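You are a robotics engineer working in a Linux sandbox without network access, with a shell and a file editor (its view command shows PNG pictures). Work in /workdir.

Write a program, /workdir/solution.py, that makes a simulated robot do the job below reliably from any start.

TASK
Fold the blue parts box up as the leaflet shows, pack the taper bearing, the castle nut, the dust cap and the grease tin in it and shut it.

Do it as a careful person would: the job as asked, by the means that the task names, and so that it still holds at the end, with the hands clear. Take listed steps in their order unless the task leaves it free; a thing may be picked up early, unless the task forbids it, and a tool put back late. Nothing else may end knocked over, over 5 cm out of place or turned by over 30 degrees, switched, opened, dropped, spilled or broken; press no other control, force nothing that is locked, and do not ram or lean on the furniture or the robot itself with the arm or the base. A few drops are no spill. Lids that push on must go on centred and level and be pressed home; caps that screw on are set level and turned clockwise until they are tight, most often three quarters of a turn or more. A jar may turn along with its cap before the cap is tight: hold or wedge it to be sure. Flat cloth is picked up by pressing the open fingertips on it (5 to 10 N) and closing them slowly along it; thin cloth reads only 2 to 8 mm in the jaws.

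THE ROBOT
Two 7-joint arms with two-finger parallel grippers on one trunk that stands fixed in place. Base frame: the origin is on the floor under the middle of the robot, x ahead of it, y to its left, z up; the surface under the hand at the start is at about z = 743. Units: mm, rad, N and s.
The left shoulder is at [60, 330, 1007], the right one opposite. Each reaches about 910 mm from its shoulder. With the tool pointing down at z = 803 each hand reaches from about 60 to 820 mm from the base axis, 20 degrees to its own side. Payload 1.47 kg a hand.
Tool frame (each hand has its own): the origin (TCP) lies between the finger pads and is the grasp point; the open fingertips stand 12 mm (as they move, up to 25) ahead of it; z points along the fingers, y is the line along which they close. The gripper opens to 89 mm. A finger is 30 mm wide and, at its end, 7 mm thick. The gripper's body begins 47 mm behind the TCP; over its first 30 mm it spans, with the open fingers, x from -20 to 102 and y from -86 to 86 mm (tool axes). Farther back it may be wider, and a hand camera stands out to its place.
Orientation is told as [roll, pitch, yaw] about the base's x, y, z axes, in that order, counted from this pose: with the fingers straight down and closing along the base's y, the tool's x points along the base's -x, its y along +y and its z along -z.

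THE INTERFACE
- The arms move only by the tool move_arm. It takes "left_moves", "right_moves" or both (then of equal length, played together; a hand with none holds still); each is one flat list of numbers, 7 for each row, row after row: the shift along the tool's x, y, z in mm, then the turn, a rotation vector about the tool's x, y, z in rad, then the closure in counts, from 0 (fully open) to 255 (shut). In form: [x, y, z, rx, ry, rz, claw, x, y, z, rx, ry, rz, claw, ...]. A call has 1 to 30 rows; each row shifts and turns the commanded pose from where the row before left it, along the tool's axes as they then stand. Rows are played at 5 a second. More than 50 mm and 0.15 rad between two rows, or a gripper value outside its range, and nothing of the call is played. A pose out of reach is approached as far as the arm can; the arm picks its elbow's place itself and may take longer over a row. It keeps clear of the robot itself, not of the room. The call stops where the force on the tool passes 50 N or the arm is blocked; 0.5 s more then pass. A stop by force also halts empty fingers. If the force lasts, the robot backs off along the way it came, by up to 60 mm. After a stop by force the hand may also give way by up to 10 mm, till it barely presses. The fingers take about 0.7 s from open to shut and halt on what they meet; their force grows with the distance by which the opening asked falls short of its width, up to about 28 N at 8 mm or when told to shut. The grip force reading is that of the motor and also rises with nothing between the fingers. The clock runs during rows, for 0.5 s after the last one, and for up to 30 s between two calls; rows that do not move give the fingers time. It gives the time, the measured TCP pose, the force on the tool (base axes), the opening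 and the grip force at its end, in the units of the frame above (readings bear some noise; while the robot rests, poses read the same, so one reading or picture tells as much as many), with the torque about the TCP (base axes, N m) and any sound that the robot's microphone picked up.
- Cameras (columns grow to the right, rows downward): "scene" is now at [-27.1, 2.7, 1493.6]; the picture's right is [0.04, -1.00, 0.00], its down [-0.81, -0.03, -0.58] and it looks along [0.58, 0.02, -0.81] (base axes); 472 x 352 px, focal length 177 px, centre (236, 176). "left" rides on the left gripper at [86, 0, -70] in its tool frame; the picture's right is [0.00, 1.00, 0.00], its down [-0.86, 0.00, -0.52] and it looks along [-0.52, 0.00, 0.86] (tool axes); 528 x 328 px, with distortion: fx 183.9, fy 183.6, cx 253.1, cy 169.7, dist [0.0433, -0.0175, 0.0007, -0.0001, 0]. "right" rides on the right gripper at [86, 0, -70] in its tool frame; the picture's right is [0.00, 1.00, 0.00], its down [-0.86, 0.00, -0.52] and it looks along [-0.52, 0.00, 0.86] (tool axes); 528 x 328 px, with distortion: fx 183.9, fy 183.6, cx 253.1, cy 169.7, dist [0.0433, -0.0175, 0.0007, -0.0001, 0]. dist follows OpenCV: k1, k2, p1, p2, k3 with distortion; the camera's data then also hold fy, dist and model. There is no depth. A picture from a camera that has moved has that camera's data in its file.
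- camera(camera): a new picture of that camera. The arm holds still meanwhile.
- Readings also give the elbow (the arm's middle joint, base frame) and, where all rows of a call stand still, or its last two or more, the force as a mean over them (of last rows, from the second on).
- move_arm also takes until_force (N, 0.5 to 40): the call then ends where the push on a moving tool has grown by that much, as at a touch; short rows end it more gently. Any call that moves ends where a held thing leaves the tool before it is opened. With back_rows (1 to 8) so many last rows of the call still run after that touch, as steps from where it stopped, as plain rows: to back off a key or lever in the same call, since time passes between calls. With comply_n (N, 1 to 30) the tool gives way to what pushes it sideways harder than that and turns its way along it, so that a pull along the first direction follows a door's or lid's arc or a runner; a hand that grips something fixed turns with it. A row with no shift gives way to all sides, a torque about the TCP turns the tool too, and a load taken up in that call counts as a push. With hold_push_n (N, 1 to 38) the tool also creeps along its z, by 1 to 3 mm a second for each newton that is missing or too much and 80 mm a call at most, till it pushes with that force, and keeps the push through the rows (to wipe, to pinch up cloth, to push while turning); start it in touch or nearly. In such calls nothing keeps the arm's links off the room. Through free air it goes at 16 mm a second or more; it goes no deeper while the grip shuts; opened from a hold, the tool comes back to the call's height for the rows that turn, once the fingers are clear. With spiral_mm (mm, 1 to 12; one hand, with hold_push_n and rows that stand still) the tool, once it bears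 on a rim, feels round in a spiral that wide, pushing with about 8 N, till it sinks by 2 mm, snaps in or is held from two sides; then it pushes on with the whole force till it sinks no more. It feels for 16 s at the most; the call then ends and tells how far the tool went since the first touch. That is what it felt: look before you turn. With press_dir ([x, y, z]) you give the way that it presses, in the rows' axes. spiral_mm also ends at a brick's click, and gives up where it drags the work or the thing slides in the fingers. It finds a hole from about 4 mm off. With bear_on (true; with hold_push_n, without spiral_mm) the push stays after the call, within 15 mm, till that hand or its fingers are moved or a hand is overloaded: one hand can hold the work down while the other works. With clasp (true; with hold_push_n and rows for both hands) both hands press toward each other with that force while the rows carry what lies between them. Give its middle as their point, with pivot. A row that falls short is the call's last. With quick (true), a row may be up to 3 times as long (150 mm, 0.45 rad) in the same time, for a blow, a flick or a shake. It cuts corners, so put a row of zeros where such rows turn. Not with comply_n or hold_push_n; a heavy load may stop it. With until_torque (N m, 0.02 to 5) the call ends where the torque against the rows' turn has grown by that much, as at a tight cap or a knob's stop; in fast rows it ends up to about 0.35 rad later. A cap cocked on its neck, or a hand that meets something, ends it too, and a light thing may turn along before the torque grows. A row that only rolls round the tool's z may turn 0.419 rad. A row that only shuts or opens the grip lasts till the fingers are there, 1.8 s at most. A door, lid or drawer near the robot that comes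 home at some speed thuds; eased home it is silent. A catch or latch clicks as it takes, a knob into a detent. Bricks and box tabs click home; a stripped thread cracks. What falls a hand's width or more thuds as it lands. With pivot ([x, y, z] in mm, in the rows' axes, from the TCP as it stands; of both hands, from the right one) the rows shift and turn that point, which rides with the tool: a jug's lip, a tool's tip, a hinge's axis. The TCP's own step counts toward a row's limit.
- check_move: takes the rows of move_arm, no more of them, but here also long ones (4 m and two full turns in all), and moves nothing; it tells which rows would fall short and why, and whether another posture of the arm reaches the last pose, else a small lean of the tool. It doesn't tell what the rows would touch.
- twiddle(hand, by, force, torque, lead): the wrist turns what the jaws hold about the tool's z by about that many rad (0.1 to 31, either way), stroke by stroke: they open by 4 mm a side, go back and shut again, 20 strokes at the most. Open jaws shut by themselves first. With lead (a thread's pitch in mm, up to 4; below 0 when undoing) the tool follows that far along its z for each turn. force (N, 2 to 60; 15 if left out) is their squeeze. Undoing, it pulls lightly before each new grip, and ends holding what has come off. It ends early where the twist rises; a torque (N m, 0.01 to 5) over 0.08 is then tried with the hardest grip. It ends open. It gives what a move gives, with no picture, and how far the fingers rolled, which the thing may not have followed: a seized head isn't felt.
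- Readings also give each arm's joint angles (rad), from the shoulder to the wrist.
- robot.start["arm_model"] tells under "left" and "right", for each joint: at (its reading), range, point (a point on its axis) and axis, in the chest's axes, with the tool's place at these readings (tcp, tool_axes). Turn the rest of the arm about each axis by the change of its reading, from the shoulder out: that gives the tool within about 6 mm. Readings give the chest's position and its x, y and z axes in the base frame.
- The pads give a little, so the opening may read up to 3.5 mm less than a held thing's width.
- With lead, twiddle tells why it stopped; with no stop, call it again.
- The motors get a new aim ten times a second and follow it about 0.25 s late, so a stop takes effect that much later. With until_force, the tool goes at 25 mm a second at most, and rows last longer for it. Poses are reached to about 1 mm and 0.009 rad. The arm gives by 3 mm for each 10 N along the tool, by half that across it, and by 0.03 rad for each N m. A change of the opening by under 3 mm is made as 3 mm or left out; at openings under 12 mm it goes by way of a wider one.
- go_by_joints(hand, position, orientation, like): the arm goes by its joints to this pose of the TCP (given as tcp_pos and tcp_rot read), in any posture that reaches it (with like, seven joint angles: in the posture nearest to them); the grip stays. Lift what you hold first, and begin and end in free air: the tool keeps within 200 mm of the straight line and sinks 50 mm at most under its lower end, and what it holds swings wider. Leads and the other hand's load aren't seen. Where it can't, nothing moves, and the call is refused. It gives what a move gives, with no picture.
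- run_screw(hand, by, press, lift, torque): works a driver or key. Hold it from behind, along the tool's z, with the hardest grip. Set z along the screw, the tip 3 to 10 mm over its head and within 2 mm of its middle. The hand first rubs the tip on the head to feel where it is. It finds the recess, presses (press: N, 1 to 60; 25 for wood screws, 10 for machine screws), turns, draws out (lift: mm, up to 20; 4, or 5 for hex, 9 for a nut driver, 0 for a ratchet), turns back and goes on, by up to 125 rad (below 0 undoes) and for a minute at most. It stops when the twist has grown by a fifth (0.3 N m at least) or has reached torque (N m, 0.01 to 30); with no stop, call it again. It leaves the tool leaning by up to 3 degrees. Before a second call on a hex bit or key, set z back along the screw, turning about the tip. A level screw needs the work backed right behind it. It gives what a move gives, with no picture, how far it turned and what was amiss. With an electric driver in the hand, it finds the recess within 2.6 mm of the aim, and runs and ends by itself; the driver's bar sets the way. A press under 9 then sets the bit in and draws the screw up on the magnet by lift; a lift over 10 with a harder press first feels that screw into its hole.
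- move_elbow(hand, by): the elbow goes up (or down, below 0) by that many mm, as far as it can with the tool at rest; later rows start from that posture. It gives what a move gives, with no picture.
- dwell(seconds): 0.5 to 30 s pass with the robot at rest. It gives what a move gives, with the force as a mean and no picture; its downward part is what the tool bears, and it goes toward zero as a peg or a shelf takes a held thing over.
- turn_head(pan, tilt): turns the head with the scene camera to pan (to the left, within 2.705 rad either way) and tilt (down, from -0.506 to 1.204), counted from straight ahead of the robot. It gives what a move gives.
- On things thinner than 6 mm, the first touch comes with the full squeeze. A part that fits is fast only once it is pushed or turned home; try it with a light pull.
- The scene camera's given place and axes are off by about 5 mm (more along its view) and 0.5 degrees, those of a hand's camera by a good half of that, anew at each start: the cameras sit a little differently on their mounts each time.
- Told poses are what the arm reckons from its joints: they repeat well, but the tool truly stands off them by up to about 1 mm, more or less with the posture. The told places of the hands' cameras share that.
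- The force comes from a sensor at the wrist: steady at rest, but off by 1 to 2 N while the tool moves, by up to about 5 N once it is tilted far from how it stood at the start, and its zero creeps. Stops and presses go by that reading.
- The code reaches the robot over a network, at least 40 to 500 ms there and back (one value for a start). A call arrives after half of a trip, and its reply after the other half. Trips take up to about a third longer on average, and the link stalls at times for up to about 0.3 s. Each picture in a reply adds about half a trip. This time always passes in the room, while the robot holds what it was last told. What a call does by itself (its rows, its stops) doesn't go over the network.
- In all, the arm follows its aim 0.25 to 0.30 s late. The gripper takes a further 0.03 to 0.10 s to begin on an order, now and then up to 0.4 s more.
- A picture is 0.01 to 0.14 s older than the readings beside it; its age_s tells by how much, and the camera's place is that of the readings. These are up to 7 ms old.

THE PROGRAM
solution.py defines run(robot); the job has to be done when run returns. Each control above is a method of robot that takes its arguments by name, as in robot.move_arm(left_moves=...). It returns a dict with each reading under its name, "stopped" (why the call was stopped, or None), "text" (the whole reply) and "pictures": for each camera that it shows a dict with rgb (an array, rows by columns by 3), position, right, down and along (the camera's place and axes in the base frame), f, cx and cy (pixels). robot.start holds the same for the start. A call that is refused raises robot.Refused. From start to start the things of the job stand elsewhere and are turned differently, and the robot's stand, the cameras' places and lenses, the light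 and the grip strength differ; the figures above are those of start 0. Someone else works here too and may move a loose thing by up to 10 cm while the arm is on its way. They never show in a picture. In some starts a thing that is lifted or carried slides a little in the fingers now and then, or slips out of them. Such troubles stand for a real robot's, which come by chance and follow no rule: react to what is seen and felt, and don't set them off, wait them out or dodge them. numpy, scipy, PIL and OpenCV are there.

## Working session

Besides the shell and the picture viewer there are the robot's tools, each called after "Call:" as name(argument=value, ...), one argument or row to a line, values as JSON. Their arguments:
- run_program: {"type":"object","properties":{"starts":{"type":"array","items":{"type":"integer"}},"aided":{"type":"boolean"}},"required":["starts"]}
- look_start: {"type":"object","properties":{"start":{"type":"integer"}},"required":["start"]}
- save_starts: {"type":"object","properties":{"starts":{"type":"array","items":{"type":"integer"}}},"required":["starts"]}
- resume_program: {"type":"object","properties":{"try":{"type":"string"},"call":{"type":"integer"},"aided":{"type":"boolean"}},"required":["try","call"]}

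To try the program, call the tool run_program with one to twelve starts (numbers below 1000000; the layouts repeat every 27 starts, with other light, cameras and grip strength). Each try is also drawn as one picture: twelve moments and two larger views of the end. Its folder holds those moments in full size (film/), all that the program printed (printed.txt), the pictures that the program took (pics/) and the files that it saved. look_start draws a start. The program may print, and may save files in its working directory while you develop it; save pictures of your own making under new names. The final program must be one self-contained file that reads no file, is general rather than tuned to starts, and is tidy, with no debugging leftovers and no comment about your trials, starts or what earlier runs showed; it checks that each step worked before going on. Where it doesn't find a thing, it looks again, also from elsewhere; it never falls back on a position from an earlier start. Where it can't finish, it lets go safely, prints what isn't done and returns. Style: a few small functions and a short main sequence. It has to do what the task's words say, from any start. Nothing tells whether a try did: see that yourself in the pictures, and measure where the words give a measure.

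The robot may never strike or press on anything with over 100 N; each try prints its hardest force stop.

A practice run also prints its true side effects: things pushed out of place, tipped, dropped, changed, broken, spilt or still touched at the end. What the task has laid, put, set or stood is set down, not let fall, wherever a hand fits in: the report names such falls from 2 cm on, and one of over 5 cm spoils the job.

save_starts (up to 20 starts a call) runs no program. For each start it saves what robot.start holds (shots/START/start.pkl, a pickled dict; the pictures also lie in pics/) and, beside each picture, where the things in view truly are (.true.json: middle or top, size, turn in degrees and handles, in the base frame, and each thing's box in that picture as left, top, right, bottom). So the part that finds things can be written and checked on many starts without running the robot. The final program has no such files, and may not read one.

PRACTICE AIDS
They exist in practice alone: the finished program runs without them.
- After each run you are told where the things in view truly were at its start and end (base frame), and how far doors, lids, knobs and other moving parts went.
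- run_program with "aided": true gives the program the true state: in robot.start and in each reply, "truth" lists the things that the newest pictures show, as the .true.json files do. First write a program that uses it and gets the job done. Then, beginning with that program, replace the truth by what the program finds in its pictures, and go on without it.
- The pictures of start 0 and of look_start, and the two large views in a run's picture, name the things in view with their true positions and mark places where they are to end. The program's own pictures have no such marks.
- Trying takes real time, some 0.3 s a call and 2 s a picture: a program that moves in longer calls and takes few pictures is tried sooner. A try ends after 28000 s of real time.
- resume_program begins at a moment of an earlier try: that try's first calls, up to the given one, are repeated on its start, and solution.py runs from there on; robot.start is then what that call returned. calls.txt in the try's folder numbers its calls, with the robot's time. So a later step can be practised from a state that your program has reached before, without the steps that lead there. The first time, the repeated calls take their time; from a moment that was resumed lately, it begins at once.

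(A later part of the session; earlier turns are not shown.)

Call:
run_program(
  starts=[47,28,29,30,31,34,35,39],
  aided=true,
)

```text
start 47: the program ran to its end; ended at 717 s after 328 calls; force stops 1, the hardest at 59 N; side effects: taper bearing was let fall 3 cm into its place; picture: runs/047_start47/film.png
truly, at the start (base frame, mm): blue parts box middle [584.0, -159.0, 737.0], turned -94.0 degrees; taper bearing middle [786.0, 18.0, 743.0], turned -111.0 degrees; blue parts box inside top [586.0, -159.0, 738.0], turned -94.0 degrees; castle nut middle [589.0, 116.0, 744.0], turned -113.0 degrees; dust cap middle [547.0, -401.0, 745.0], turned -9.0 degrees; grease tin middle [416.0, -367.0, 744.0], turned 155.0 degrees; blue parts box left front ear middle [498.0, -25.0, 737.0], turned to -0.0 degrees (shut 90.0, open 0.0); blue parts box left side middle [593.0, -31.0, 737.0], turned to 0.0 degrees (shut 90.0, open 0.0); blue parts box inner wall middle [442.0, -150.0, 737.0], turned to -0.0 degrees (shut 90.0, open 0.0); blue parts box wall top middle [466.0, -151.0, 737.0], turned to -0.0 degrees (shut 90.0, open 0.0); blue parts box front wall middle [491.0, -153.0, 737.0], turned to -0.0 degrees (shut 90.0, open 0.0); blue parts box right front ear middle [481.0, -281.0, 737.0], turned to -0.0 degrees (shut 90.0, open 0.0); blue parts box left back ear middle [685.0, -38.0, 737.0], turned to 0.0 degrees (shut 90.0, open 0.0); blue parts box right side middle [576.0, -287.0, 737.0], turned to 0.0 degrees (shut 90.0, open 0.0); blue parts box right back ear middle [668.0, -293.0, 737.0], turned to 0.0 degrees (shut 90.0, open 0.0); blue parts box back wall middle [677.0, -165.0, 737.0], turned to -0.0 degrees (shut 90.0,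 open 0.0)
truly, at the end (base frame, mm): blue parts box middle [440.0, -177.0, 737.0], turned -84.0 degrees; taper bearing middle [465.0, -106.0, 746.0], turned 162.0 degrees; blue parts box inside top [441.0, -177.0, 738.0], turned -84.0 degrees; castle nut middle [591.0, 210.0, 744.0], turned -104.0 degrees; dust cap middle [547.0, -401.0, 745.0], turned -9.0 degrees; grease tin middle [416.0, -367.0, 744.0], turned 155.0 degrees; blue parts box left lid wing middle [573.0, -61.0, 823.0], turned to 93.1 degrees (shut 90.0, open 0.0); blue parts box left side middle [428.0, -72.0, 758.0], turned to 91.7 degrees (shut 90.0, open 0.0); blue parts box wall top middle [371.0, -185.0, 780.0], turned to 86.7 degrees (shut 90.0, open 0.0); blue parts box lid flap middle [642.0, -155.0, 871.0], turned to 48.9 degrees (shut 90.0, open 0.0); blue parts box lid middle [592.0, -160.0, 809.0], turned to 0.0 degrees (shut 90.0, open 0.0); blue parts box left back ear middle [499.0, -89.0, 757.0], turned to 87.7 degrees (shut 90.0, open 0.0); blue parts box left front ear middle [363.0, -106.0, 757.0], turned to 89.6 degrees (shut 90.0, open 0.0); blue parts box inner wall middle [375.0, -184.0, 759.0], turned to 92.4 degrees (shut 90.0, open 0.0); blue parts box front wall middle [368.0, -185.0, 758.0], turned to 89.3 degrees (shut 90.0, open 0.0); blue parts box back wall middle [527.0, -167.0, 751.0], turned to 41.5 degrees (shut 90.0, open 0.0)
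truly, parts that move: blue parts box left front ear turns from 90 (shut) to 0 (open) degrees: -0 at the start, -76.6 to 143.2 on the way, 89.6 at the end; blue parts box left side turns from 90 (shut) to 0 (open) degrees: 0 at the start, 0 to 160 on the way, 91.7 at the end; blue parts box inner wall turns from 90 (shut) to 0 (open) degrees: -0 at the start, -0 to 109.3 on the way, 92.4 at the end; blue parts box wall top turns from 90 (shut) to 0 (open) degrees: -0 at the start, -0 to 98.5 on the way, 86.7 at the end; blue parts box front wall turns from 90 (shut) to 0 (open) degrees: -0 at the start, -0 to 90.6 on the way, 89.3 at the end; blue parts box right front ear turns from 90 (shut) to 0 (open) degrees: -0 at the start, -75.7 to 143.9 on the way, 89.6 at the end; blue parts box left back ear turns from 90 (shut) to 0 (open) degrees: 0 at the start, -76.5 to 143.3 on the way, 87.7 at the end; blue parts box right side turns from 90 (shut) to 0 (open) degrees: 0 at the start, 0 to 159.8 on the way, 90.5 at the end
Stopped: a hand ran into something. Not done: pack, shut lid

start 28: the program ran to its end; ended at 71 s after 52 calls; force stops 0; side effects: none; picture: runs/047_start28/film.png
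truly, at the start (base frame, mm): blue parts box middle [558.0, 178.0, 741.0], turned -79.0 degrees; taper bearing middle [534.0, 422.0, 747.0], turned -64.0 degrees; blue parts box inside top [560.0, 178.0, 742.0], turned -79.0 degrees; castle nut middle [640.0, 377.0, 748.0], turned -16.0 degrees; dust cap middle [652.0, -98.0, 749.0], turned -64.0 degrees; grease tin middle [760.0, -42.0, 748.0], turned 175.0 degrees; blue parts box left front ear middle [441.0, 286.0, 741.0], turned to -0.0 degrees (shut 90.0, open 0.0); blue parts box left side middle [534.0, 304.0, 741.0], turned to 0.0 degrees (shut 90.0, open 0.0); blue parts box left back ear middle [626.0, 321.0, 741.0], turned to 0.0 degrees (shut 90.0, open 0.0); blue parts box wall top middle [442.0, 156.0, 741.0], turned to -0.0 degrees (shut 90.0, open 0.0); blue parts box front wall middle [466.0, 161.0, 741.0], turned to -0.0 degrees (shut 90.0, open 0.0); blue parts box inner wall middle [418.0, 152.0, 741.0], turned to 0.0 degrees (shut 90.0, open 0.0); blue parts box back wall middle [650.0, 195.0, 741.0], turned to -0.0 degrees (shut 90.0, open 0.0); blue parts box left lid wing middle [717.0, 328.0, 741.0], turned to 0.0 degrees (shut 90.0, open 0.0)
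truly, at the end (base frame, mm): blue parts box middle [558.0, 178.0, 741.0], turned -79.0 degrees; taper bearing middle [534.0, 422.0, 747.0], turned -64.0 degrees; blue parts box inside top [560.0, 178.0, 742.0], turned -79.0 degrees; castle nut middle [640.0, 377.0, 748.0], turned -16.0 degrees; dust cap middle [652.0, -98.0, 749.0], turned -64.0 degrees; grease tin middle [760.0, -42.0, 748.0], turned 175.0 degrees
truly, parts that move: blue parts box left front ear turns from 90 (shut) to 0 (open) degrees: -0 at the start, -0 to -0 on the way, -0 at the end; blue parts box left side turns from 90 (shut) to 0 (open) degrees: 0 at the start, 0 to 0 on the way, 0 at the end; blue parts box left back ear turns from 90 (shut) to 0 (open) degrees: 0 at the start, 0 to 0 on the way, 0 at the end; blue parts box wall top turns from 90 (shut) to 0 (open) degrees: -0 at the start, -0 to -0 on the way, -0 at the end; blue parts box front wall turns from 90 (shut) to 0 (open) degrees: -0 at the start, -0 to -0 on the way, 0 at the end; blue parts box inner wall turns from 90 (shut) to 0 (open) degrees: 0 at the start, 0 to 0 on the way, -0 at the end; blue parts box back wall turns from 90 (shut) to 0 (open) degrees: -0 at the start, -0 to -0 on the way, -0 at the end; blue parts box left lid wing turns from 90 (shut) to 0 (open) degrees: 0 at the start, 0 to 0 on the way, 0 at the end
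Stopped: did not find all the parts. Not done: make room, fold tray, fold back ears, raise lid, fold lid flaps, pack, shut lid

start 29: the program ran to its end; ended at 1014 s after 513 calls; force stops 0; side effects: none; picture: runs/047_start29/film.png
truly, at the start (base frame, mm): blue parts box middle [585.0, -35.0, 736.0], turned -129.0 degrees; taper bearing middle [653.0, 172.0, 743.0], turned -28.0 degrees; blue parts box inside top [587.0, -36.0, 738.0], turned -129.0 degrees; castle nut middle [631.0, 254.0, 744.0], turned -111.0 degrees; dust cap middle [686.0, -326.0, 744.0], turned 88.0 degrees; grease tin middle [498.0, -248.0, 744.0], turned 50.0 degrees; blue parts box inner wall middle [475.0, 55.0, 736.0], turned to 0.0 degrees (shut 90.0, open 0.0); blue parts box wall top middle [494.0, 39.0, 736.0], turned to -0.0 degrees (shut 90.0, open 0.0); blue parts box front wall middle [513.0, 24.0, 736.0], turned to -0.0 degrees (shut 90.0, open 0.0); blue parts box left front ear middle [592.0, 124.0, 736.0], turned to -0.0 degrees (shut 90.0, open 0.0); blue parts box right side middle [505.0, -135.0, 736.0], turned to 0.0 degrees (shut 90.0, open 0.0); blue parts box right front ear middle [431.0, -74.0, 736.0], turned to -0.0 degrees (shut 90.0, open 0.0); blue parts box right back ear middle [576.0, -193.0, 736.0], turned to 0.0 degrees (shut 90.0, open 0.0); blue parts box left side middle [666.0, 64.0, 736.0], turned to 0.0 degrees (shut 90.0, open 0.0); blue parts box right lid wing middle [654.0, -243.0, 736.0], turned to 0.0 degrees (shut 90.0, open 0.0); blue parts box back wall middle [658.0, -94.0, 736.0], turned to -0.0 degrees (shut 90.0, open 0.0)
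truly, at the end (base frame, mm): blue parts box inside top [470.0, -7.0, 738.0], turned -92.0 degrees; blue parts box right lid wing middle [471.0, -110.0, 761.0], turned to 88.4 degrees (shut 90.0, open 0.0); blue parts box right side middle [466.0, -114.0, 758.0], turned to 90.6 degrees (shut 90.0, open 0.0); blue parts box left lid wing middle [476.0, 95.0, 761.0], turned to 89.2 degrees (shut 90.0, open 0.0); blue parts box left side middle [471.0, 99.0, 758.0], turned to 90.3 degrees (shut 90.0, open 0.0); blue parts box wall top middle [400.0, -6.0, 779.0], turned to 87.5 degrees (shut 90.0, open 0.0); blue parts box lid middle [476.0, -8.0, 778.0], turned to 94.3 degrees (shut 90.0, open 0.0); blue parts box inner wall middle [404.0, -6.0, 758.0], turned to 91.5 degrees (shut 90.0, open 0.0); blue parts box front wall middle [397.0, -6.0, 758.0], turned to 89.3 degrees (shut 90.0, open 0.0); blue parts box back wall middle [541.0, -9.0, 758.0], turned to 87.1 degrees (shut 90.0, open 0.0)
truly, parts that move: blue parts box inner wall turns from 90 (shut) to 0 (open) degrees: 0 at the start, 0 to 108.8 on the way, 91.5 at the end; blue parts box wall top turns from 90 (shut) to 0 (open) degrees: -0 at the start, -0 to 98.5 on the way, 87.5 at the end; blue parts box front wall turns from 90 (shut) to 0 (open) degrees: -0 at the start, -0 to 90.6 on the way, 89.3 at the end; blue parts box left front ear turns from 90 (shut) to 0 (open) degrees: -0 at the start, -75.9 to 143.3 on the way, 89.6 at the end; blue parts box right side turns from 90 (shut) to 0 (open) degrees: 0 at the start, 0 to 159.6 on the way, 90.6 at the end; blue parts box right front ear turns from 90 (shut) to 0 (open) degrees: -0 at the start, -75.2 to 142.5 on the way, 89.6 at the end;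 blue parts box right back ear turns from 90 (shut) to 0 (open) degrees: 0 at the start, -75.1 to 147.4 on the way, 89.4 at the end; blue parts box left side turns from 90 (shut) to 0 (open) degrees: 0 at the start, 0 to 159.8 on the way, 90.3 at the end
The box is folded, packed and shut.

start 30: the program ran to its end; ended at 1088 s after 489 calls; force stops 0; side effects: none; picture: runs/047_start30/film.png
truly, at the start (base frame, mm): blue parts box middle [556.0, -136.0, 748.0], turned -91.0 degrees; taper bearing middle [646.0, 78.0, 754.0], turned -157.0 degrees; blue parts box inside top [558.0, -136.0, 749.0], turned -91.0 degrees; castle nut middle [415.0, 32.0, 755.0], turned -165.0 degrees; dust cap middle [403.0, -350.0, 756.0], turned 156.0 degrees; grease tin middle [575.0, -400.0, 755.0], turned 164.0 degrees; blue parts box left front ear middle [462.0, -7.0, 748.0], turned to -0.0 degrees (shut 90.0, open 0.0); blue parts box right front ear middle [460.0, -263.0, 748.0], turned to -0.0 degrees (shut 90.0, open 0.0); blue parts box left side middle [558.0, -8.0, 748.0], turned to 0.0 degrees (shut 90.0, open 0.0); blue parts box inner wall middle [414.0, -134.0, 748.0], turned to 0.0 degrees (shut 90.0, open 0.0); blue parts box wall top middle [438.0, -134.0, 748.0], turned to -0.0 degrees (shut 90.0, open 0.0); blue parts box front wall middle [463.0, -135.0, 748.0], turned to -0.0 degrees (shut 90.0, open 0.0); blue parts box right side middle [555.0, -264.0, 748.0], turned to 0.0 degrees (shut 90.0, open 0.0); blue parts box left back ear middle [650.0, -9.0, 748.0], turned to 0.0 degrees (shut 90.0, open 0.0); blue parts box right back ear middle [648.0, -265.0, 748.0], turned to 0.0 degrees (shut 90.0, open 0.0)
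truly, at the end (base frame, mm): blue parts box middle [425.0, 4.0, 748.0], turned -113.0 degrees; taper bearing middle [424.0, 56.0, 757.0], turned -159.0 degrees; blue parts box inside top [427.0, 3.0, 749.0], turned -113.0 degrees; castle nut middle [467.0, 38.0, 758.0], turned -154.0 degrees; dust cap middle [435.0, -47.0, 759.0], turned 137.0 degrees; grease tin middle [387.0, -28.0, 758.0], turned 146.0 degrees; blue parts box right lid wing middle [491.0, -134.0, 848.0], turned to 94.4 degrees (shut 90.0, open 0.0); blue parts box left lid wing middle [574.0, 57.0, 848.0], turned to 70.0 degrees (shut 90.0, open 0.0); blue parts box right side middle [383.0, -94.0, 770.0], turned to 90.0 degrees (shut 90.0, open 0.0); blue parts box lid flap middle [562.0, -55.0, 916.0], turned to 48.7 degrees (shut 90.0, open 0.0); blue parts box left side middle [468.0, 102.0, 770.0], turned to 88.9 degrees (shut 90.0, open 0.0); blue parts box right back ear middle [457.0, -99.0, 769.0], turned to 86.2 degrees (shut 90.0, open 0.0); blue parts box lid middle [544.0, -47.0, 839.0], turned to 21.1 degrees (shut 90.0, open 0.0); blue parts box left back ear middle [522.0, 52.0, 770.0], turned to 85.1 degrees (shut 90.0, open 0.0); blue parts box wall top middle [362.0, 31.0, 791.0], turned to 87.5 degrees (shut 90.0, open 0.0); blue parts box inner wall middle [366.0, 30.0, 770.0], turned to 91.5 degrees (shut 90.0, open 0.0)
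truly, parts that move: blue parts box left front ear turns from 90 (shut) to 0 (open) degrees: -0 at the start, -75.8 to 146.2 on the way, 89.5 at the end; blue parts box right front ear turns from 90 (shut) to 0 (open) degrees: -0 at the start, -74.7 to 141.6 on the way, 89.5 at the end; blue parts box left side turns from 90 (shut) to 0 (open) degrees: 0 at the start, 0 to 159.8 on the way, 88.9 at the end; blue parts box inner wall turns from 90 (shut) to 0 (open) degrees: 0 at the start, 0 to 108.7 on the way, 91.5 at the end; blue parts box wall top turns from 90 (shut) to 0 (open) degrees: -0 at the start, -0 to 97.9 on the way, 87.5 at the end; blue parts box front wall turns from 90 (shut) to 0 (open) degrees: -0 at the start, -0 to 90.6 on the way, 89.3 at the end; blue parts box right side turns from 90 (shut) to 0 (open) degrees: 0 at the start, 0 to 159.4 on the way, 90 at the end; blue parts box left back ear turns from 90 (shut) to 0 (open) degrees: 0 at the start, -75.7 to 144.8 on the way, 85.1 at the end
Stopped: could not shut lid. Not done: shut lid

start 31: the program ran to its end; ended at 916 s after 436 calls; force stops 0; side effects: none; picture: runs/047_start31/film.png
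truly, at the start (base frame, mm): blue parts box middle [573.0, 79.0, 732.0], turned -104.0 degrees; taper bearing middle [611.0, 325.0, 738.0], turned -111.0 degrees; blue parts box inside top [575.0, 79.0, 733.0], turned -104.0 degrees; castle nut middle [392.0, 250.0, 739.0], turned -77.0 degrees; dust cap middle [465.0, -143.0, 740.0], turned 50.0 degrees; grease tin middle [758.0, -242.0, 739.0], turned 136.0 degrees; blue parts box left front ear middle [512.0, 226.0, 732.0], turned to -0.0 degrees (shut 90.0, open 0.0); blue parts box right front ear middle [450.0, -22.0, 732.0], turned to -0.0 degrees (shut 90.0, open 0.0); blue parts box right side middle [542.0, -45.0, 732.0], turned to 0.0 degrees (shut 90.0, open 0.0); blue parts box left side middle [604.0, 204.0, 732.0], turned to 0.0 degrees (shut 90.0, open 0.0); blue parts box inner wall middle [435.0, 114.0, 732.0], turned to 0.0 degrees (shut 90.0, open 0.0); blue parts box wall top middle [459.0, 108.0, 732.0], turned to -0.0 degrees (shut 90.0, open 0.0); blue parts box front wall middle [483.0, 102.0, 732.0], turned to -0.0 degrees (shut 90.0, open 0.0); blue parts box right back ear middle [632.0, -67.0, 732.0], turned to 0.0 degrees (shut 90.0, open 0.0); blue parts box left back ear middle [694.0, 181.0, 732.0], turned to 0.0 degrees (shut 90.0, open 0.0); blue parts box right lid wing middle [723.0, -80.0, 732.0], turned to 0.0 degrees (shut 90.0, open 0.0)
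truly, at the end (base frame, mm): blue parts box right lid wing middle [476.0, -102.0, 757.0], turned to 92.6 degrees (shut 90.0, open 0.0); blue parts box right side middle [471.0, -107.0, 753.0], turned to 90.4 degrees (shut 90.0, open 0.0); blue parts box left lid wing middle [491.0, 100.0, 757.0], turned to 92.5 degrees (shut 90.0, open 0.0); blue parts box left side middle [487.0, 105.0, 753.0], turned to 90.4 degrees (shut 90.0, open 0.0); blue parts box wall top middle [410.0, 5.0, 775.0], turned to 85.0 degrees (shut 90.0, open 0.0); blue parts box lid middle [486.0, -1.0, 773.0], turned to 94.1 degrees (shut 90.0, open 0.0); blue parts box inner wall middle [414.0, 4.0, 754.0], turned to 94.0 degrees (shut 90.0, open 0.0); blue parts box front wall middle [407.0, 5.0, 753.0], turned to 89.3 degrees (shut 90.0, open 0.0); blue parts box back wall middle [551.0, -6.0, 753.0], turned to 87.1 degrees (shut 90.0, open 0.0)
truly, parts that move: blue parts box left front ear turns from 90 (shut) to 0 (open) degrees: -0 at the start, -75.1 to 143.6 on the way, 89.6 at the end; blue parts box right front ear turns from 90 (shut) to 0 (open) degrees: -0 at the start, -75.2 to 143.8 on the way, 89.6 at the end; blue parts box right side turns from 90 (shut) to 0 (open) degrees: 0 at the start, 0 to 159.6 on the way, 90.4 at the end; blue parts box left side turns from 90 (shut) to 0 (open) degrees: 0 at the start, 0 to 159.6 on the way, 90.4 at the end; blue parts box inner wall turns from 90 (shut) to 0 (open) degrees: 0 at the start, 0 to 109.5 on the way, 94 at the end; blue parts box wall top turns from 90 (shut) to 0 (open) degrees: -0 at the start, -0 to 98 on the way, 85 at the end; blue parts box front wall turns from 90 (shut) to 0 (open) degrees: -0 at the start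, -0 to 90.6 on the way, 89.3 at the end; blue parts box right back ear turns from 90 (shut) to 0 (open) degrees: 0 at the start, -75.1 to 148.9 on the way, 89.4 at the end
The box is folded, packed and shut.

start 34: the program ran to its end; ended at 214 s after 155 calls; force stops 0; side effects: none; picture: runs/047_start34/film.png
truly, at the start (base frame, mm): blue parts box middle [494.0, -93.0, 742.0], turned -110.0 degrees; taper bearing middle [693.0, 131.0, 749.0], turned 129.0 degrees; blue parts box inside top [495.0, -94.0, 744.0], turned -110.0 degrees; castle nut middle [550.0, 182.0, 750.0], turned -177.0 degrees; dust cap middle [474.0, -337.0, 750.0], turned 166.0 degrees; grease tin middle [640.0, -393.0, 750.0], turned -177.0 degrees; blue parts box left front ear middle [447.0, 60.0, 742.0], turned to -0.0 degrees (shut 90.0, open 0.0); blue parts box left side middle [537.0, 28.0, 742.0], turned to 0.0 degrees (shut 90.0, open 0.0); blue parts box inner wall middle [360.0, -45.0, 742.0], turned to 0.0 degrees (shut 90.0, open 0.0); blue parts box wall top middle [382.0, -53.0, 742.0], turned to -0.0 degrees (shut 90.0, open 0.0); blue parts box front wall middle [406.0, -61.0, 742.0], turned to -0.0 degrees (shut 90.0, open 0.0); blue parts box right side middle [450.0, -214.0, 742.0], turned to 0.0 degrees (shut 90.0, open 0.0); blue parts box right back ear middle [537.0, -245.0, 742.0], turned to 0.0 degrees (shut 90.0, open 0.0); blue parts box left back ear middle [624.0, -4.0, 742.0], turned to 0.0 degrees (shut 90.0, open 0.0); blue parts box right front ear middle [361.0, -181.0, 742.0], turned to -0.0 degrees (shut 90.0, open 0.0); blue parts box right lid wing middle [627.0, -266.0, 742.0], turned to 0.0 degrees (shut 90.0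, open 0.0)
truly, at the end (base frame, mm): blue parts box middle [494.0, -93.0, 742.0], turned -110.0 degrees; taper bearing middle [693.0, 131.0, 749.0], turned 129.0 degrees; blue parts box inside top [495.0, -93.0, 744.0], turned -110.0 degrees; castle nut middle [550.0, 182.0, 750.0], turned -177.0 degrees; dust cap middle [474.0, -337.0, 750.0], turned 166.0 degrees; grease tin middle [640.0, -393.0, 750.0], turned -177.0 degrees; leaflet middle [880.0, 247.0, 874.0], turned -92.0 degrees; blue parts box left back ear middle [624.0, -4.0, 742.0], turned to 0.0 degrees (shut 90.0, open 0.0); blue parts box left side middle [537.0, 28.0, 742.0], turned to 0.0 degrees (shut 90.0, open 0.0); blue parts box left lid wing middle [707.0, -44.0, 742.0], turned to 0.0 degrees (shut 90.0, open 0.0); blue parts box left front ear middle [448.0, 60.0, 742.0], turned to 0.0 degrees (shut 90.0, open 0.0); blue parts box back wall middle [582.0, -124.0, 742.0], turned to -0.0 degrees (shut 90.0, open 0.0); blue parts box lid middle [664.0, -154.0, 742.0], turned to -0.0 degrees (shut 90.0, open 0.0); blue parts box front wall middle [406.0, -61.0, 742.0], turned to 0.0 degrees (shut 90.0, open 0.0); blue parts box wall top middle [383.0, -53.0, 742.0], turned to -0.0 degrees (shut 90.0, open 0.0); blue parts box inner wall middle [360.0, -44.0, 742.0], turned to -0.0 degrees (shut 90.0, open 0.0)
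truly, parts that move: blue parts box left front ear turns from 90 (shut) to 0 (open) degrees: -0 at the start, -0 to -0 on the way, 0 at the end; blue parts box left side turns from 90 (shut) to 0 (open) degrees: 0 at the start, 0 to 0 on the way, 0 at the end; blue parts box inner wall turns from 90 (shut) to 0 (open) degrees: 0 at the start, 0 to 0 on the way, -0 at the end; blue parts box wall top turns from 90 (shut) to 0 (open) degrees: -0 at the start, -0 to -0 on the way, -0 at the end; blue parts box front wall turns from 90 (shut) to 0 (open) degrees: -0 at the start, -0 to -0 on the way, 0 at the end; blue parts box right side turns from 90 (shut) to 0 (open) degrees: 0 at the start, 0 to 0 on the way, 0 at the end; blue parts box right back ear turns from 90 (shut) to 0 (open) degrees: 0 at the start, 0 to 0 on the way, 0 at the end; blue parts box left back ear turns from 90 (shut) to 0 (open) degrees: 0 at the start, 0 to 0 on the way, 0 at the end
Stopped: could not move the parts out of the way. Not done: make room, fold tray, fold back ears, raise lid, fold lid flaps, pack, shut lid

start 35: the program ran to its end; ended at 293 s after 148 calls; force stops 0; side effects: none; picture: runs/047_start35/film.png
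truly, at the start (base frame, mm): blue parts box middle [482.0, 49.0, 744.0], turned -114.0 degrees; taper bearing middle [515.0, 237.0, 750.0], turned -57.0 degrees; blue parts box inside top [484.0, 48.0, 745.0], turned -114.0 degrees; castle nut middle [639.0, 206.0, 751.0], turned -116.0 degrees; dust cap middle [685.0, -217.0, 751.0], turned -10.0 degrees; grease tin middle [548.0, -354.0, 751.0], turned 138.0 degrees; blue parts box left front ear middle [447.0, 204.0, 744.0], turned to -0.0 degrees (shut 90.0, open 0.0); blue parts box front wall middle [397.0, 87.0, 744.0], turned to -0.0 degrees (shut 90.0, open 0.0); blue parts box wall top middle [374.0, 97.0, 744.0], turned to -0.0 degrees (shut 90.0, open 0.0); blue parts box inner wall middle [352.0, 106.0, 744.0], turned to 0.0 degrees (shut 90.0, open 0.0); blue parts box left side middle [534.0, 166.0, 744.0], turned to 0.0 degrees (shut 90.0, open 0.0); blue parts box right side middle [431.0, -68.0, 744.0], turned to 0.0 degrees (shut 90.0, open 0.0); blue parts box right back ear middle [515.0, -106.0, 744.0], turned to 0.0 degrees (shut 90.0, open 0.0); blue parts box right front ear middle [343.0, -30.0, 744.0], turned to -0.0 degrees (shut 90.0, open 0.0); blue parts box left back ear middle [619.0, 128.0, 744.0], turned to 0.0 degrees (shut 90.0, open 0.0); blue parts box back wall middle [568.0, 11.0, 744.0], turned to -0.0 degrees (shut 90.0, open 0.0)
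truly, at the end (base frame, mm): blue parts box middle [483.0, 49.0, 744.0], turned -114.0 degrees; taper bearing middle [515.0, 237.0, 750.0], turned -57.0 degrees; blue parts box inside top [484.0, 48.0, 745.0], turned -114.0 degrees; castle nut middle [639.0, 206.0, 751.0], turned -116.0 degrees; dust cap middle [685.0, -217.0, 751.0], turned -10.0 degrees; grease tin middle [548.0, -354.0, 751.0], turned 138.0 degrees; blue parts box left front ear middle [447.0, 204.0, 744.0], turned to 0.0 degrees (shut 90.0, open 0.0); blue parts box left side middle [534.0, 166.0, 744.0], turned to 0.0 degrees (shut 90.0, open 0.0); blue parts box left back ear middle [619.0, 128.0, 744.0], turned to 0.0 degrees (shut 90.0, open 0.0); blue parts box front wall middle [397.0, 87.0, 744.0], turned to 0.0 degrees (shut 90.0, open 0.0); blue parts box wall top middle [375.0, 97.0, 744.0], turned to -0.0 degrees (shut 90.0, open 0.0); blue parts box inner wall middle [352.0, 106.0, 744.0], turned to -0.0 degrees (shut 90.0, open 0.0); blue parts box back wall middle [568.0, 11.0, 744.0], turned to -0.0 degrees (shut 90.0, open 0.0); leaflet middle [826.0, 380.0, 875.0], turned -91.0 degrees; blue parts box left lid wing middle [699.0, 82.0, 744.0], turned to 0.0 degrees (shut 90.0, open 0.0); blue parts box lid middle [648.0, -25.0, 744.0], turned to -0.0 degrees (shut 90.0, open 0.0)
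truly, parts that move: blue parts box left front ear turns from 90 (shut) to 0 (open) degrees: -0 at the start, -0 to -0 on the way, 0 at the end; blue parts box front wall turns from 90 (shut) to 0 (open) degrees: -0 at the start, -0 to -0 on the way, 0 at the end; blue parts box wall top turns from 90 (shut) to 0 (open) degrees: -0 at the start, -0 to -0 on the way, -0 at the end; blue parts box inner wall turns from 90 (shut) to 0 (open) degrees: 0 at the start, 0 to 0 on the way, -0 at the end; blue parts box left side turns from 90 (shut) to 0 (open) degrees: 0 at the start, 0 to 0 on the way, 0 at the end; blue parts box right side turns from 90 (shut) to 0 (open) degrees: 0 at the start, 0 to 0 on the way, 0 at the end; blue parts box right back ear turns from 90 (shut) to 0 (open) degrees: 0 at the start, 0 to 0 on the way, 0 at the end; blue parts box right front ear turns from 90 (shut) to 0 (open) degrees: -0 at the start, -0 to -0 on the way, -0 at the end
Stopped: could not move the parts out of the way. Not done: make room, fold tray, fold back ears, raise lid, fold lid flaps, pack, shut lid

start 39: the program ran to its end; ended at 642 s after 309 calls; force stops 0; side effects: none; picture: runs/047_start39/film.png
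truly, at the start (base frame, mm): blue parts box middle [473.0, -176.0, 749.0], turned -91.0 degrees; taper bearing middle [493.0, 88.0, 755.0], turned -37.0 degrees; blue parts box inside top [474.0, -176.0, 750.0], turned -91.0 degrees; castle nut middle [664.0, 45.0, 756.0], turned 115.0 degrees; dust cap middle [600.0, -386.0, 756.0], turned 14.0 degrees; grease tin middle [378.0, -446.0, 756.0], turned -49.0 degrees; blue parts box right side middle [471.0, -304.0, 749.0], turned to 0.0 degrees (shut 90.0, open 0.0); blue parts box right front ear middle [375.0, -302.0, 749.0], turned to -0.0 degrees (shut 90.0, open 0.0); blue parts box right back ear middle [563.0, -305.0, 749.0], turned to 0.0 degrees (shut 90.0, open 0.0); blue parts box right lid wing middle [655.0, -296.0, 749.0], turned to 0.0 degrees (shut 90.0, open 0.0); blue parts box front wall middle [379.0, -174.0, 749.0], turned to -0.0 degrees (shut 90.0, open 0.0); blue parts box back wall middle [566.0, -177.0, 749.0], turned to -0.0 degrees (shut 90.0, open 0.0); blue parts box wall top middle [354.0, -174.0, 749.0], turned to -0.0 degrees (shut 90.0, open 0.0); blue parts box left back ear middle [567.0, -49.0, 749.0], turned to 0.0 degrees (shut 90.0, open 0.0); blue parts box inner wall middle [330.0, -174.0, 749.0], turned to 0.0 degrees (shut 90.0, open 0.0); blue parts box left side middle [474.0, -47.0, 749.0], turned to 0.0 degrees (shut 90.0, open 0.0)
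truly, at the end (base frame, mm): blue parts box middle [450.0, 3.0, 749.0], turned -91.0 degrees; taper bearing middle [498.0, 209.0, 755.0], turned -24.0 degrees; blue parts box inside top [451.0, 3.0, 750.0], turned -91.0 degrees; castle nut middle [655.0, 210.0, 756.0], turned 128.0 degrees; dust cap middle [600.0, -386.0, 756.0], turned 14.0 degrees; grease tin middle [378.0, -446.0, 756.0], turned -49.0 degrees; blue parts box left side middle [451.0, 110.0, 770.0], turned to 90.1 degrees (shut 90.0, open 0.0); blue parts box right side middle [449.0, -103.0, 770.0], turned to 90.4 degrees (shut 90.0, open 0.0); blue parts box right lid wing middle [588.0, -99.0, 839.0], turned to 96.0 degrees (shut 90.0, open 0.0); blue parts box left lid wing middle [590.0, 102.0, 839.0], turned to 96.7 degrees (shut 90.0, open 0.0); blue parts box left back ear middle [520.0, 84.0, 770.0], turned to 86.2 degrees (shut 90.0, open 0.0); blue parts box right back ear middle [518.0, -80.0, 770.0], turned to 86.5 degrees (shut 90.0, open 0.0); blue parts box wall top middle [381.0, 4.0, 792.0], turned to 89.6 degrees (shut 90.0, open 0.0); blue parts box inner wall middle [385.0, 4.0, 771.0], turned to 89.4 degrees (shut 90.0, open 0.0); blue parts box front wall middle [378.0, 4.0, 770.0], turned to 89.3 degrees (shut 90.0, open 0.0); blue parts box lid flap middle [644.0, 1.0, 891.0], turned to 48.5 degrees (shut 90.0, open 0.0)
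truly, parts that move: blue parts box right side turns from 90 (shut) to 0 (open) degrees: 0 at the start, 0 to 159.1 on the way, 90.4 at the end; blue parts box right front ear turns from 90 (shut) to 0 (open) degrees: -0 at the start, -73.5 to 142.8 on the way, 89.6 at the end; blue parts box right back ear turns from 90 (shut) to 0 (open) degrees: 0 at the start, -73.5 to 145 on the way, 86.5 at the end; blue parts box right lid wing turns from 90 (shut) to 0 (open) degrees: 0 at the start, -0.3 to 163.5 on the way, 96 at the end; blue parts box front wall turns from 90 (shut) to 0 (open) degrees: -0 at the start, -0 to 90.6 on the way, 89.3 at the end; blue parts box back wall turns from 90 (shut) to 0 (open) degrees: -0 at the start, -0.9 to 83.4 on the way, 79.4 at the end; blue parts box wall top turns from 90 (shut) to 0 (open) degrees: -0 at the start, -0 to 98.4 on the way, 89.6 at the end; blue parts box left back ear turns from 90 (shut) to 0 (open) degrees: 0 at the start, -75.1 to 143.5 on the way, 86.2 at the end
Stopped: a flap of the lid did not stay folded. Not done: fold lid flaps, pack, shut lid
```

```bash
cd /workdir; dev/S
```

```text
== runs/047_start28 drag:0 pry:0 fold_ear0 lock_front0 tuck_in0  picks 0
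FAILED Failed('did not find all the parts') ['make_room:805', 'clear_away:792', 'loose_parts:649']
== runs/047_start29 drag:4 pry:18 fold_ear14 lock_front13 tuck_in7  picks 10
   >> 314 fold_wing stopped in row 5 (right hand): the held thing left the tool; the commanded pose is now the measured one
   >> 372 put_in stopped in row 9 (left hand): the held thing left the tool; the commanded pose is now the measured one
== runs/047_start30 drag:2 pry:18 fold_ear14 lock_front13 tuck_in0  picks 8
FAILED Failed('could not shut lid') ['run_step:540']
== runs/047_start31 drag:2 pry:18 fold_ear14 lock_front13 tuck_in7  picks 7
== runs/047_start34 drag:0 pry:0 fold_ear0 lock_front0 tuck_in0  picks 9
   >> 39 pick_up left hand out of reach, approached as far as the arm can: row 14 (row 14: joint 7 at its end (1 is at the shoulder); short 
   >> 42 pick_up left hand out of reach, approached as far as the arm can: row 1 (row 1: joint 7 at its end (1 is at the shoulder); short by
   >> 44 pick_up left hand out of reach, approached as far as the arm can: row 1 (row 1: joint 7 at its end (1 is at the shoulder); short by
   >> 45 survey left hand out of reach, approached as far as the arm can: row 1 (row 1: joint 7 at its end (1 is at the shoulder); short by 
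   >> 52 pick_up left hand out of reach, approached as far as the arm can: row 15 (row 15: joint 7 at its end (1 is at the shoulder); short 
   >> 54 pick_up left hand out of reach, approached as far as the arm can: row 2 (row 2: joint 7 at its end (1 is at the shoulder); short by
   >> 55 pick_up left hand out of reach, approached as far as the arm can: row 9 (row 9: joint 7 at its end (1 is at the shoulder); short by
   >> 57 pick_up left hand out of reach, approached as far as the arm can: row 1 (row 1: joint 7 at its end (1 is at the shoulder); short by
   >> 58 survey left hand out of reach, approached as far as the arm can: row 1 (row 1: joint 7 at its end (1 is at the shoulder); short by 
   >> 65 pick_up left hand out of reach, approached as far as the arm can: row 14 (row 14: joint 7 at its end (1 is at the shoulder); short 
   >> 67 pick_up left hand out of reach, approached as far as the arm can: row 4 (row 4: joint 7 at its end (1 is at the shoulder); short by
   >> 68 pick_up left hand out of reach, approached as far as the arm can: row 2 (row 2: joint 7 at its end (1 is at the shoulder); short by
   >> 70 pick_up left hand out of reach, approached as far as the arm can: row 1 (row 1: joint 7 at its end (1 is at the shoulder); short by
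   >> 71 survey left hand out of reach, approached as far as the arm can: row 1 (row 1: joint 7 at its end (1 is at the shoulder); short by 
   >> 78 pick_up left hand out of reach, approached as far as the arm can: row 14 (row 14: joint 7 at its end (1 is at the shoulder); short 
   >> 80 pick_up left hand out of reach, approached as far as the arm can: row 4 (row 4: joint 7 at its end (1 is at the shoulder); short by
   >> 81 pick_up left hand out of reach, approached as far as the arm can: row 3 (row 3: joint 7 at its end (1 is at the shoulder); short by
   >> 83 pick_up left hand out of reach, approached as far as the arm can: row 1 (row 1: joint 7 at its end (1 is at the shoulder); short by
   >> 84 survey left hand out of reach, approached as far as the arm can: row 1 (row 1: joint 7 at its end (1 is at the shoulder); short by 
   >> 91 pick_up left hand out of reach, approached as far as the arm can: row 14 (row 14: joint 7 at its end (1 is at the shoulder); short 
   >> 93 pick_up left hand out of reach, approached as far as the arm can: row 4 (row 4: joint 7 at its end (1 is at the shoulder); short by
   >> 96 pick_up left hand out of reach, approached as far as the arm can: row 2 (row 2: joint 7 at its end (1 is at the shoulder); short by
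   >> 97 survey left hand out of reach, approached as far as the arm can: row 2 (row 2: joint 7 at its end (1 is at the shoulder); short by 
   >> 104 pick_up left hand out of reach, approached as far as the arm can: row 14 (row 14: joint 7 at its end (1 is at the shoulder); short
   >> 106 pick_up left hand out of reach, approached as far as the arm can: row 3 (row 3: joint 7 at its end (1 is at the shoulder); short b
   >> 107 pick_up left hand out of reach, approached as far as the arm can: row 3 (row 3: joint 7 at its end (1 is at the shoulder); short b
   >> 109 pick_up left hand out of reach, approached as far as the arm can: row 1 (row 1: joint 7 at its end (1 is at the shoulder); short b
   >> 110 survey left hand out of reach, approached as far as the arm can: row 1 (row 1: joint 7 at its end (1 is at the shoulder); short by
   >> 117 pick_up left hand out of reach, approached as far as the arm can: row 14 (row 14: joint 7 at its end (1 is at the shoulder); short
   >> 119 pick_up left hand out of reach, approached as far as the arm can: row 5 (row 5: joint 7 at its end (1 is at the shoulder); short b
   >> 122 pick_up left hand out of reach, approached as far as the arm can: row 1 (row 1: joint 7 at its end (1 is at the shoulder); short b
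   >> 123 survey left hand out of reach, approached as far as the arm can: row 2 (row 2: joint 7 at its end (1 is at the shoulder); short by
   >> 130 pick_up left hand out of reach, approached as far as the arm can: row 15 (row 15: joint 7 at its end (1 is at the shoulder); short
   >> 132 pick_up left hand out of reach, approached as far as the arm can: row 2 (row 2: joint 7 at its end (1 is at the shoulder); short b
   >> 133 pick_up left hand out of reach, approached as far as the arm can: row 3 (row 3: joint 7 at its end (1 is at the shoulder); short b
   >> 135 pick_up left hand out of reach, approached as far as the arm can: row 2 (row 2: joint 7 at its end (1 is at the shoulder); short b
   >> 136 survey left hand out of reach, approached as far as the arm can: row 1 (row 1: joint 7 at its end (1 is at the shoulder); short by
   >> 143 pick_up left hand out of reach, approached as far as the arm can: row 14 (row 14: joint 7 at its end (1 is at the shoulder); short
   >> 145 pick_up left hand out of reach, approached as far as the arm can: row 3 (row 3: joint 7 at its end (1 is at the shoulder); short b
   >> 146 pick_up left hand out of reach, approached as far as the arm can: row 3 (row 3: joint 7 at its end (1 is at the shoulder); short b
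   >> 148 pick_up left hand out of reach, approached as far as the arm can: row 1 (row 1: joint 7 at its end (1 is at the shoulder); short b
FAILED Failed('could not move the parts out of the way') ['make_room:805', 'clear_away:798']
   >> 152 draw_out left hand out of reach, approached as far as the arm can: row 6 (row 6: joint 7 at its end (1 is at the shoulder); short 
   >> 153 let_go left hand out of reach, approached as far as the arm can: row 1 (row 1: joint 7 at its end (1 is at the shoulder); short by
 .39 55s pick_up:684 l [-307.8   63.   182.3] F[0. 0. 0.] g88.7 OFF[-25.  -52.8  87.3] 
 .41 57s pick_up:689 l [-292.7   69.    98.9] F[0. 0. 0.] g76.3 OFF[-14.7 -40.6  61.9] 
 .42 58s pick_up:690 l [-289.6   70.    98. ] F[-0.  0.  0.] g76.3 OFF[-11.7 -39.5  93. ] 
 .43 60s pick_up:692 l [-292.7   69.6   99. ] F[-0.  0. -0.] g0.0 OFF[-11.2 -28.1  66.2] 
== runs/047_start35 drag:0 pry:0 fold_ear0 lock_front0 tuck_in0  picks 9
   >> 32 pick_up left hand out of reach, approached as far as the arm can: row 18 (row 18: joint 7 at its end (1 is at the shoulder); short 
   >> 34 pick_up left hand out of reach, approached as far as the arm can: row 1 (row 1: joint 7 at its end (1 is at the shoulder); short by
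   >> 37 pick_up left hand out of reach, approached as far as the arm can: row 1 (row 1: joint 7 at its end (1 is at the shoulder); short by
   >> 45 pick_up left hand out of reach, approached as far as the arm can: row 18 (row 18: joint 7 at its end (1 is at the shoulder); short 
   >> 47 pick_up left hand out of reach, approached as far as the arm can: row 1 (row 1: joint 7 at its end (1 is at the shoulder); short by
   >> 50 pick_up left hand out of reach, approached as far as the arm can: row 1 (row 1: joint 7 at its end (1 is at the shoulder); short by
   >> 58 pick_up left hand out of reach, approached as far as the arm can: row 18 (row 18: joint 7 at its end (1 is at the shoulder); short 
   >> 60 pick_up left hand out of reach, approached as far as the arm can: row 1 (row 1: joint 7 at its end (1 is at the shoulder); short by
   >> 63 pick_up left hand out of reach, approached as far as the arm can: row 1 (row 1: joint 7 at its end (1 is at the shoulder); short by
   >> 71 pick_up left hand out of reach, approached as far as the arm can: row 18 (row 18: joint 7 at its end (1 is at the shoulder); short 
   >> 73 pick_up left hand out of reach, approached as far as the arm can: row 1 (row 1: joint 7 at its end (1 is at the shoulder); short by
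   >> 76 pick_up left hand out of reach, approached as far as the arm can: row 1 (row 1: joint 7 at its end (1 is at the shoulder); short by
   >> 84 pick_up left hand out of reach, approached as far as the arm can: row 18 (row 18: joint 7 at its end (1 is at the shoulder); short 
   >> 86 pick_up left hand out of reach, approached as far as the arm can: row 1 (row 1: joint 7 at its end (1 is at the shoulder); short by
   >> 89 pick_up left hand out of reach, approached as far as the arm can: row 1 (row 1: joint 7 at its end (1 is at the shoulder); short by
   >> 97 pick_up left hand out of reach, approached as far as the arm can: row 18 (row 18: joint 7 at its end (1 is at the shoulder); short 
   >> 99 pick_up left hand out of reach, approached as far as the arm can: row 1 (row 1: joint 7 at its end (1 is at the shoulder); short by
   >> 100 pick_up left hand out of reach, approached as far as the arm can: row 2 (row 2: joint 7 at its end (1 is at the shoulder); short b
   >> 102 pick_up left hand out of reach, approached as far as the arm can: row 3 (row 3: joint 7 at its end (1 is at the shoulder); short b
   >> 110 pick_up left hand out of reach, approached as far as the arm can: row 18 (row 18: joint 7 at its end (1 is at the shoulder); short
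   >> 112 pick_up left hand out of reach, approached as far as the arm can: row 1 (row 1: joint 7 at its end (1 is at the shoulder); short b
   >> 115 pick_up left hand out of reach, approached as far as the arm can: row 1 (row 1: joint 7 at its end (1 is at the shoulder); short b
   >> 123 pick_up left hand out of reach, approached as far as the arm can: row 18 (row 18: joint 7 at its end (1 is at the shoulder); short
   >> 125 pick_up left hand out of reach, approached as far as the arm can: row 1 (row 1: joint 7 at its end (1 is at the shoulder); short b
   >> 128 pick_up left hand out of reach, approached as far as the arm can: row 1 (row 1: joint 7 at its end (1 is at the shoulder); short b
   >> 136 pick_up left hand out of reach, approached as far as the arm can: row 18 (row 18: joint 7 at its end (1 is at the shoulder); short
   >> 138 pick_up left hand out of reach, approached as far as the arm can: row 1 (row 1: joint 7 at its end (1 is at the shoulder); short b
   >> 141 pick_up left hand out of reach, approached as far as the arm can: row 1 (row 1: joint 7 at its end (1 is at the shoulder); short b
FAILED Failed('could not move the parts out of the way') ['make_room:805', 'clear_away:798']
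 .32 64s pick_up:684 l [-221.   -79.2  182.3] F[ 0. -0.  0.] g88.8 OFF[-35.7 -35.5  87.3] 
 .34 66s pick_up:689 l [-221.5  -80.4  180.6] F[ 0. -0. -0.] g88.8 OFF[-39.8 -35.2 143.6] 
 .35 72s pick_up:690 l [-207.   -81.5  125.6] F[-0. -0.  0.] g75.6 OFF[-25.4 -36.3 120.6] 
 .36 74s pick_up:692 l [-207.1  -82.1  124.9] F[ 0.  0. -0.] g0.0 OFF[-17.9 -26.   83.7] 
== runs/047_start39 drag:2 pry:18 fold_ear14 lock_front13 tuck_in0  picks 2
FAILED Failed('a flap of the lid did not stay folded') ['fold_lid_flaps:1118']
== runs/047_start47 drag:1 pry:18 fold_ear14 lock_front13 tuck_in0  picks 2
   >> 258 fold_wing stopped in row 5 (right hand): the held thing left the tool; the commanded pose is now the measured one
   >> 319 put_in stopped in row 7 (left hand): the force on the tool passed its limit at 59 N (the readings are from after the stop); the co
FAILED Failed('a hand ran into something') ['pack:1157', 'put_in:1146', 'go:503', 'move:489']
```

```bash
cd /workdir && sed -i 's/| cut -c1-140; grep OFF/| cut -c1-110 | tail -5; grep OFF/; s/head -4/head -2/' dev/S; echo 47; sed -n '/STEP pack/,/ \.324 /p' runs/047_start47/log.txt | grep -v survey | cut -c1-150; grep -E "^place|^parts|drag|make_room" runs/047_start47/log.txt | cut -c1-120; echo 30; sed -n '/STEP shut_lid/,$p' runs/047_start30/log.txt | grep -v rest: | cut -c1-150 | head -18; echo 39; grep "^fit" runs/047_start39/log.txt | tail -3; echo 28; grep -E "^parts|^place" runs/047_start28/log.txt
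```

```text
47
STEP pack call 301 t 672.0 cpu 23
fit 308 loose_parts n=760 err [0.1 0.7] 0.3
parts [ 418. -367.]tin2 [590. 210.]nut1 [ 548. -401.]cap1 [779. 130.]ing6
 .309 687s pick_up:684 l [-157.5  230.4   92.6] F[ 0.  0. -1.] g88.5 
parts [771. 130.]ing2
 .311 689s pick_up:689 l [-169.2  242.3   37.4] F[-0.  0. -1.] g76.5 
 .312 692s pick_up:690 l [-169.5  242.2    5.9] F[ 0.  0. -1.] g76.5 
 .313 693s pick_up:692 l [-169.1  242.     6.9] F[ 0.  1. -2.] g50.5 
 .314 694s pick_up:693 l [-169.   241.2   31.3] F[-0.  1. -2.] g50.5 
 .315 696s put_in:1141 l [-168.8  241.6   63.8] F[ 0.  0. -2.] g50.5 
 .316 701s put_in:1142 l [-45.7  24.3  63.5] F[-0.  0. -2.] g50.5 
fit 318 put_in n=175 err [ 0.6 -2.3] 0.5
 .319 704s put_in:1146 l [-44.   22.7  37.3] F[-1.  0.  1.] g50.5 BW=42
   >> 319 put_in stopped in row 7 (left hand): the force on the tool passed its limit at 59 N (the readings are from after the stop); the commanded po
FAILED Failed('a hand ran into something') ['pack:1157', 'put_in:1146', 'go:503', 'move:489']
 .323 707s set_down:704 l [-43.7  22.3  37.4] F[-0.  0.  0.] g50.5 
 .324 709s set_down:706 l [-44.   23.4  70.4] F[ 0.  0. -1.] g60.0 
STEP make_room call 24 t 39.1 cpu 3
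place [615, -127, -99]
place [555, -37, -90]
parts [ 419. -368.]tin3 [587. 117.]nut3 [ 548. -401.]cap1
parts [ 418. -366.]tin2 [ 549. -402.]cap2 [590. 118.]nut2
parts [ 418. -365.]tin3 [ 549. -402.]cap2 [590. 115.]nut1 [ 417. -406.]tin39 [ 545. -370.]cap31
parts [587. 116.]nut2
parts [ 420. -369.]tin4 [ 549. -401.]cap2 [591. 210.]nut0
parts [ 418. -366.]tin2 [594. 211.]nut3 [ 549. -402.]cap2
parts [ 418. -366.]tin2 [594. 211.]nut3 [ 549. -402.]cap2 [ 546. -370.]cap31 [ 555. -439.]cap39
 .81 138s drag:784 l [-133.2   -1.7   39.5] F[-0.  0. -0.] g0.0 r [132.9  -1.7  39.7] F[0. 0. 0.] g0.0 
fit 88 make_room n=604 err [-1.  -0.2] -0.5
place [555, -37, -90]
parts [ 418. -367.]tin2 [590. 210.]nut1 [ 548. -401.]cap1 [779. 130.]ing6
parts [771. 130.]ing2
30
STEP shut_lid call 419 t 930.0 cpu 26
fit 426 lid_opening n=424 err [-0.2  1.9] 0.9 BW 44/44 lid -0/0 LF 53/49
 .427 946s pull_lid_over:1194 l [-14.9 -82.1  34.3] F[-0. -1.  0.] g0.0 
 .428 950s pull_lid_over:1197 r [ 25.  194.  105.3] F[0. 0. 1.] g60.0 
 .429 956s pull_lid_over:1198 r [ 25.1  60.1 164.2] F[0. 1. 0.] g60.4 BW=81 lid=5
 .430 962s lower:1191 r [ 25.3 -31.1 118.2] F[1. 2. 2.] g64.8 BW=91 lid=43
 .431 964s pull_lid_over:1200 l [-170.4   30.   109.7] F[-0. -1.  0.] g88.8 LBE=90
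 .432 967s lower:1191 r [ 25.9 -37.4 117.4] F[0. 0. 1.] g76.4 LLW=71 lid=40
 .438 981s shut_lid:1242 
fit 440 lid_opening n=420 err [-0.1  2.9] 0.4 BW 40/87 lid 28/20 LF -50/49
fit 447 lid_opening n=420 err [-0.2  2.6] 0.3 BW 46/87 lid 18/20 LF 51/49
 .448 995s pull_lid_over:1194 l [-15.5 -82.1  33.7] F[ 0. -1. -0.] g0.0 BW=45
 .449 999s pull_lid_over:1197 r [ 25.1 149.3 138.6] F[-0.  0.  0.] g60.4 
 .450 1005s pull_lid_over:1198 r [ 25.   59.1 164.9] F[-0.  1.  0.] g60.4 BW=66 lid=26
 .451 1011s lower:1191 r [ 25.2 -31.8 118.4] F[-1.  2.  1.] g65.2 BW=91 lid=44
 .452 1014s pull_lid_over:1200 l [-170.4   30.5  109.6] F[ 0. -1. -0.] g88.8 LBE=90
 .453 1016s lower:1191 r [ 25.1 -37.2 115.3] F[0. 0. 2.] g66.4 
 .459 1030s shut_lid:1242 
39
fit 264 fold_wing n=289 err [-0.6  0.1] 0.3 BW 83/80 lid 5/9
fit 284 fold_wing n=277 err [ 0.8 -0. ] 0.4 BW 81/79 lid 9/9
fit 302 fold_lid_flaps n=419 err [-0.5  0.1] -0.4 BW 44/79 lid 2/3 LF -20/48 LLW 95/97 RLW 92/96
28
place [615, 15, -90]
place [530, 15, -90]
parts [536. 427.]ing6 [639. 381.]nut4 [652. -95.]cap3
parts [640. 381.]nut4 [536. 427.]ing6 [652. -96.]cap2
parts [641. 381.]nut4 [536. 425.]ing3 [652. -96.]cap2
```

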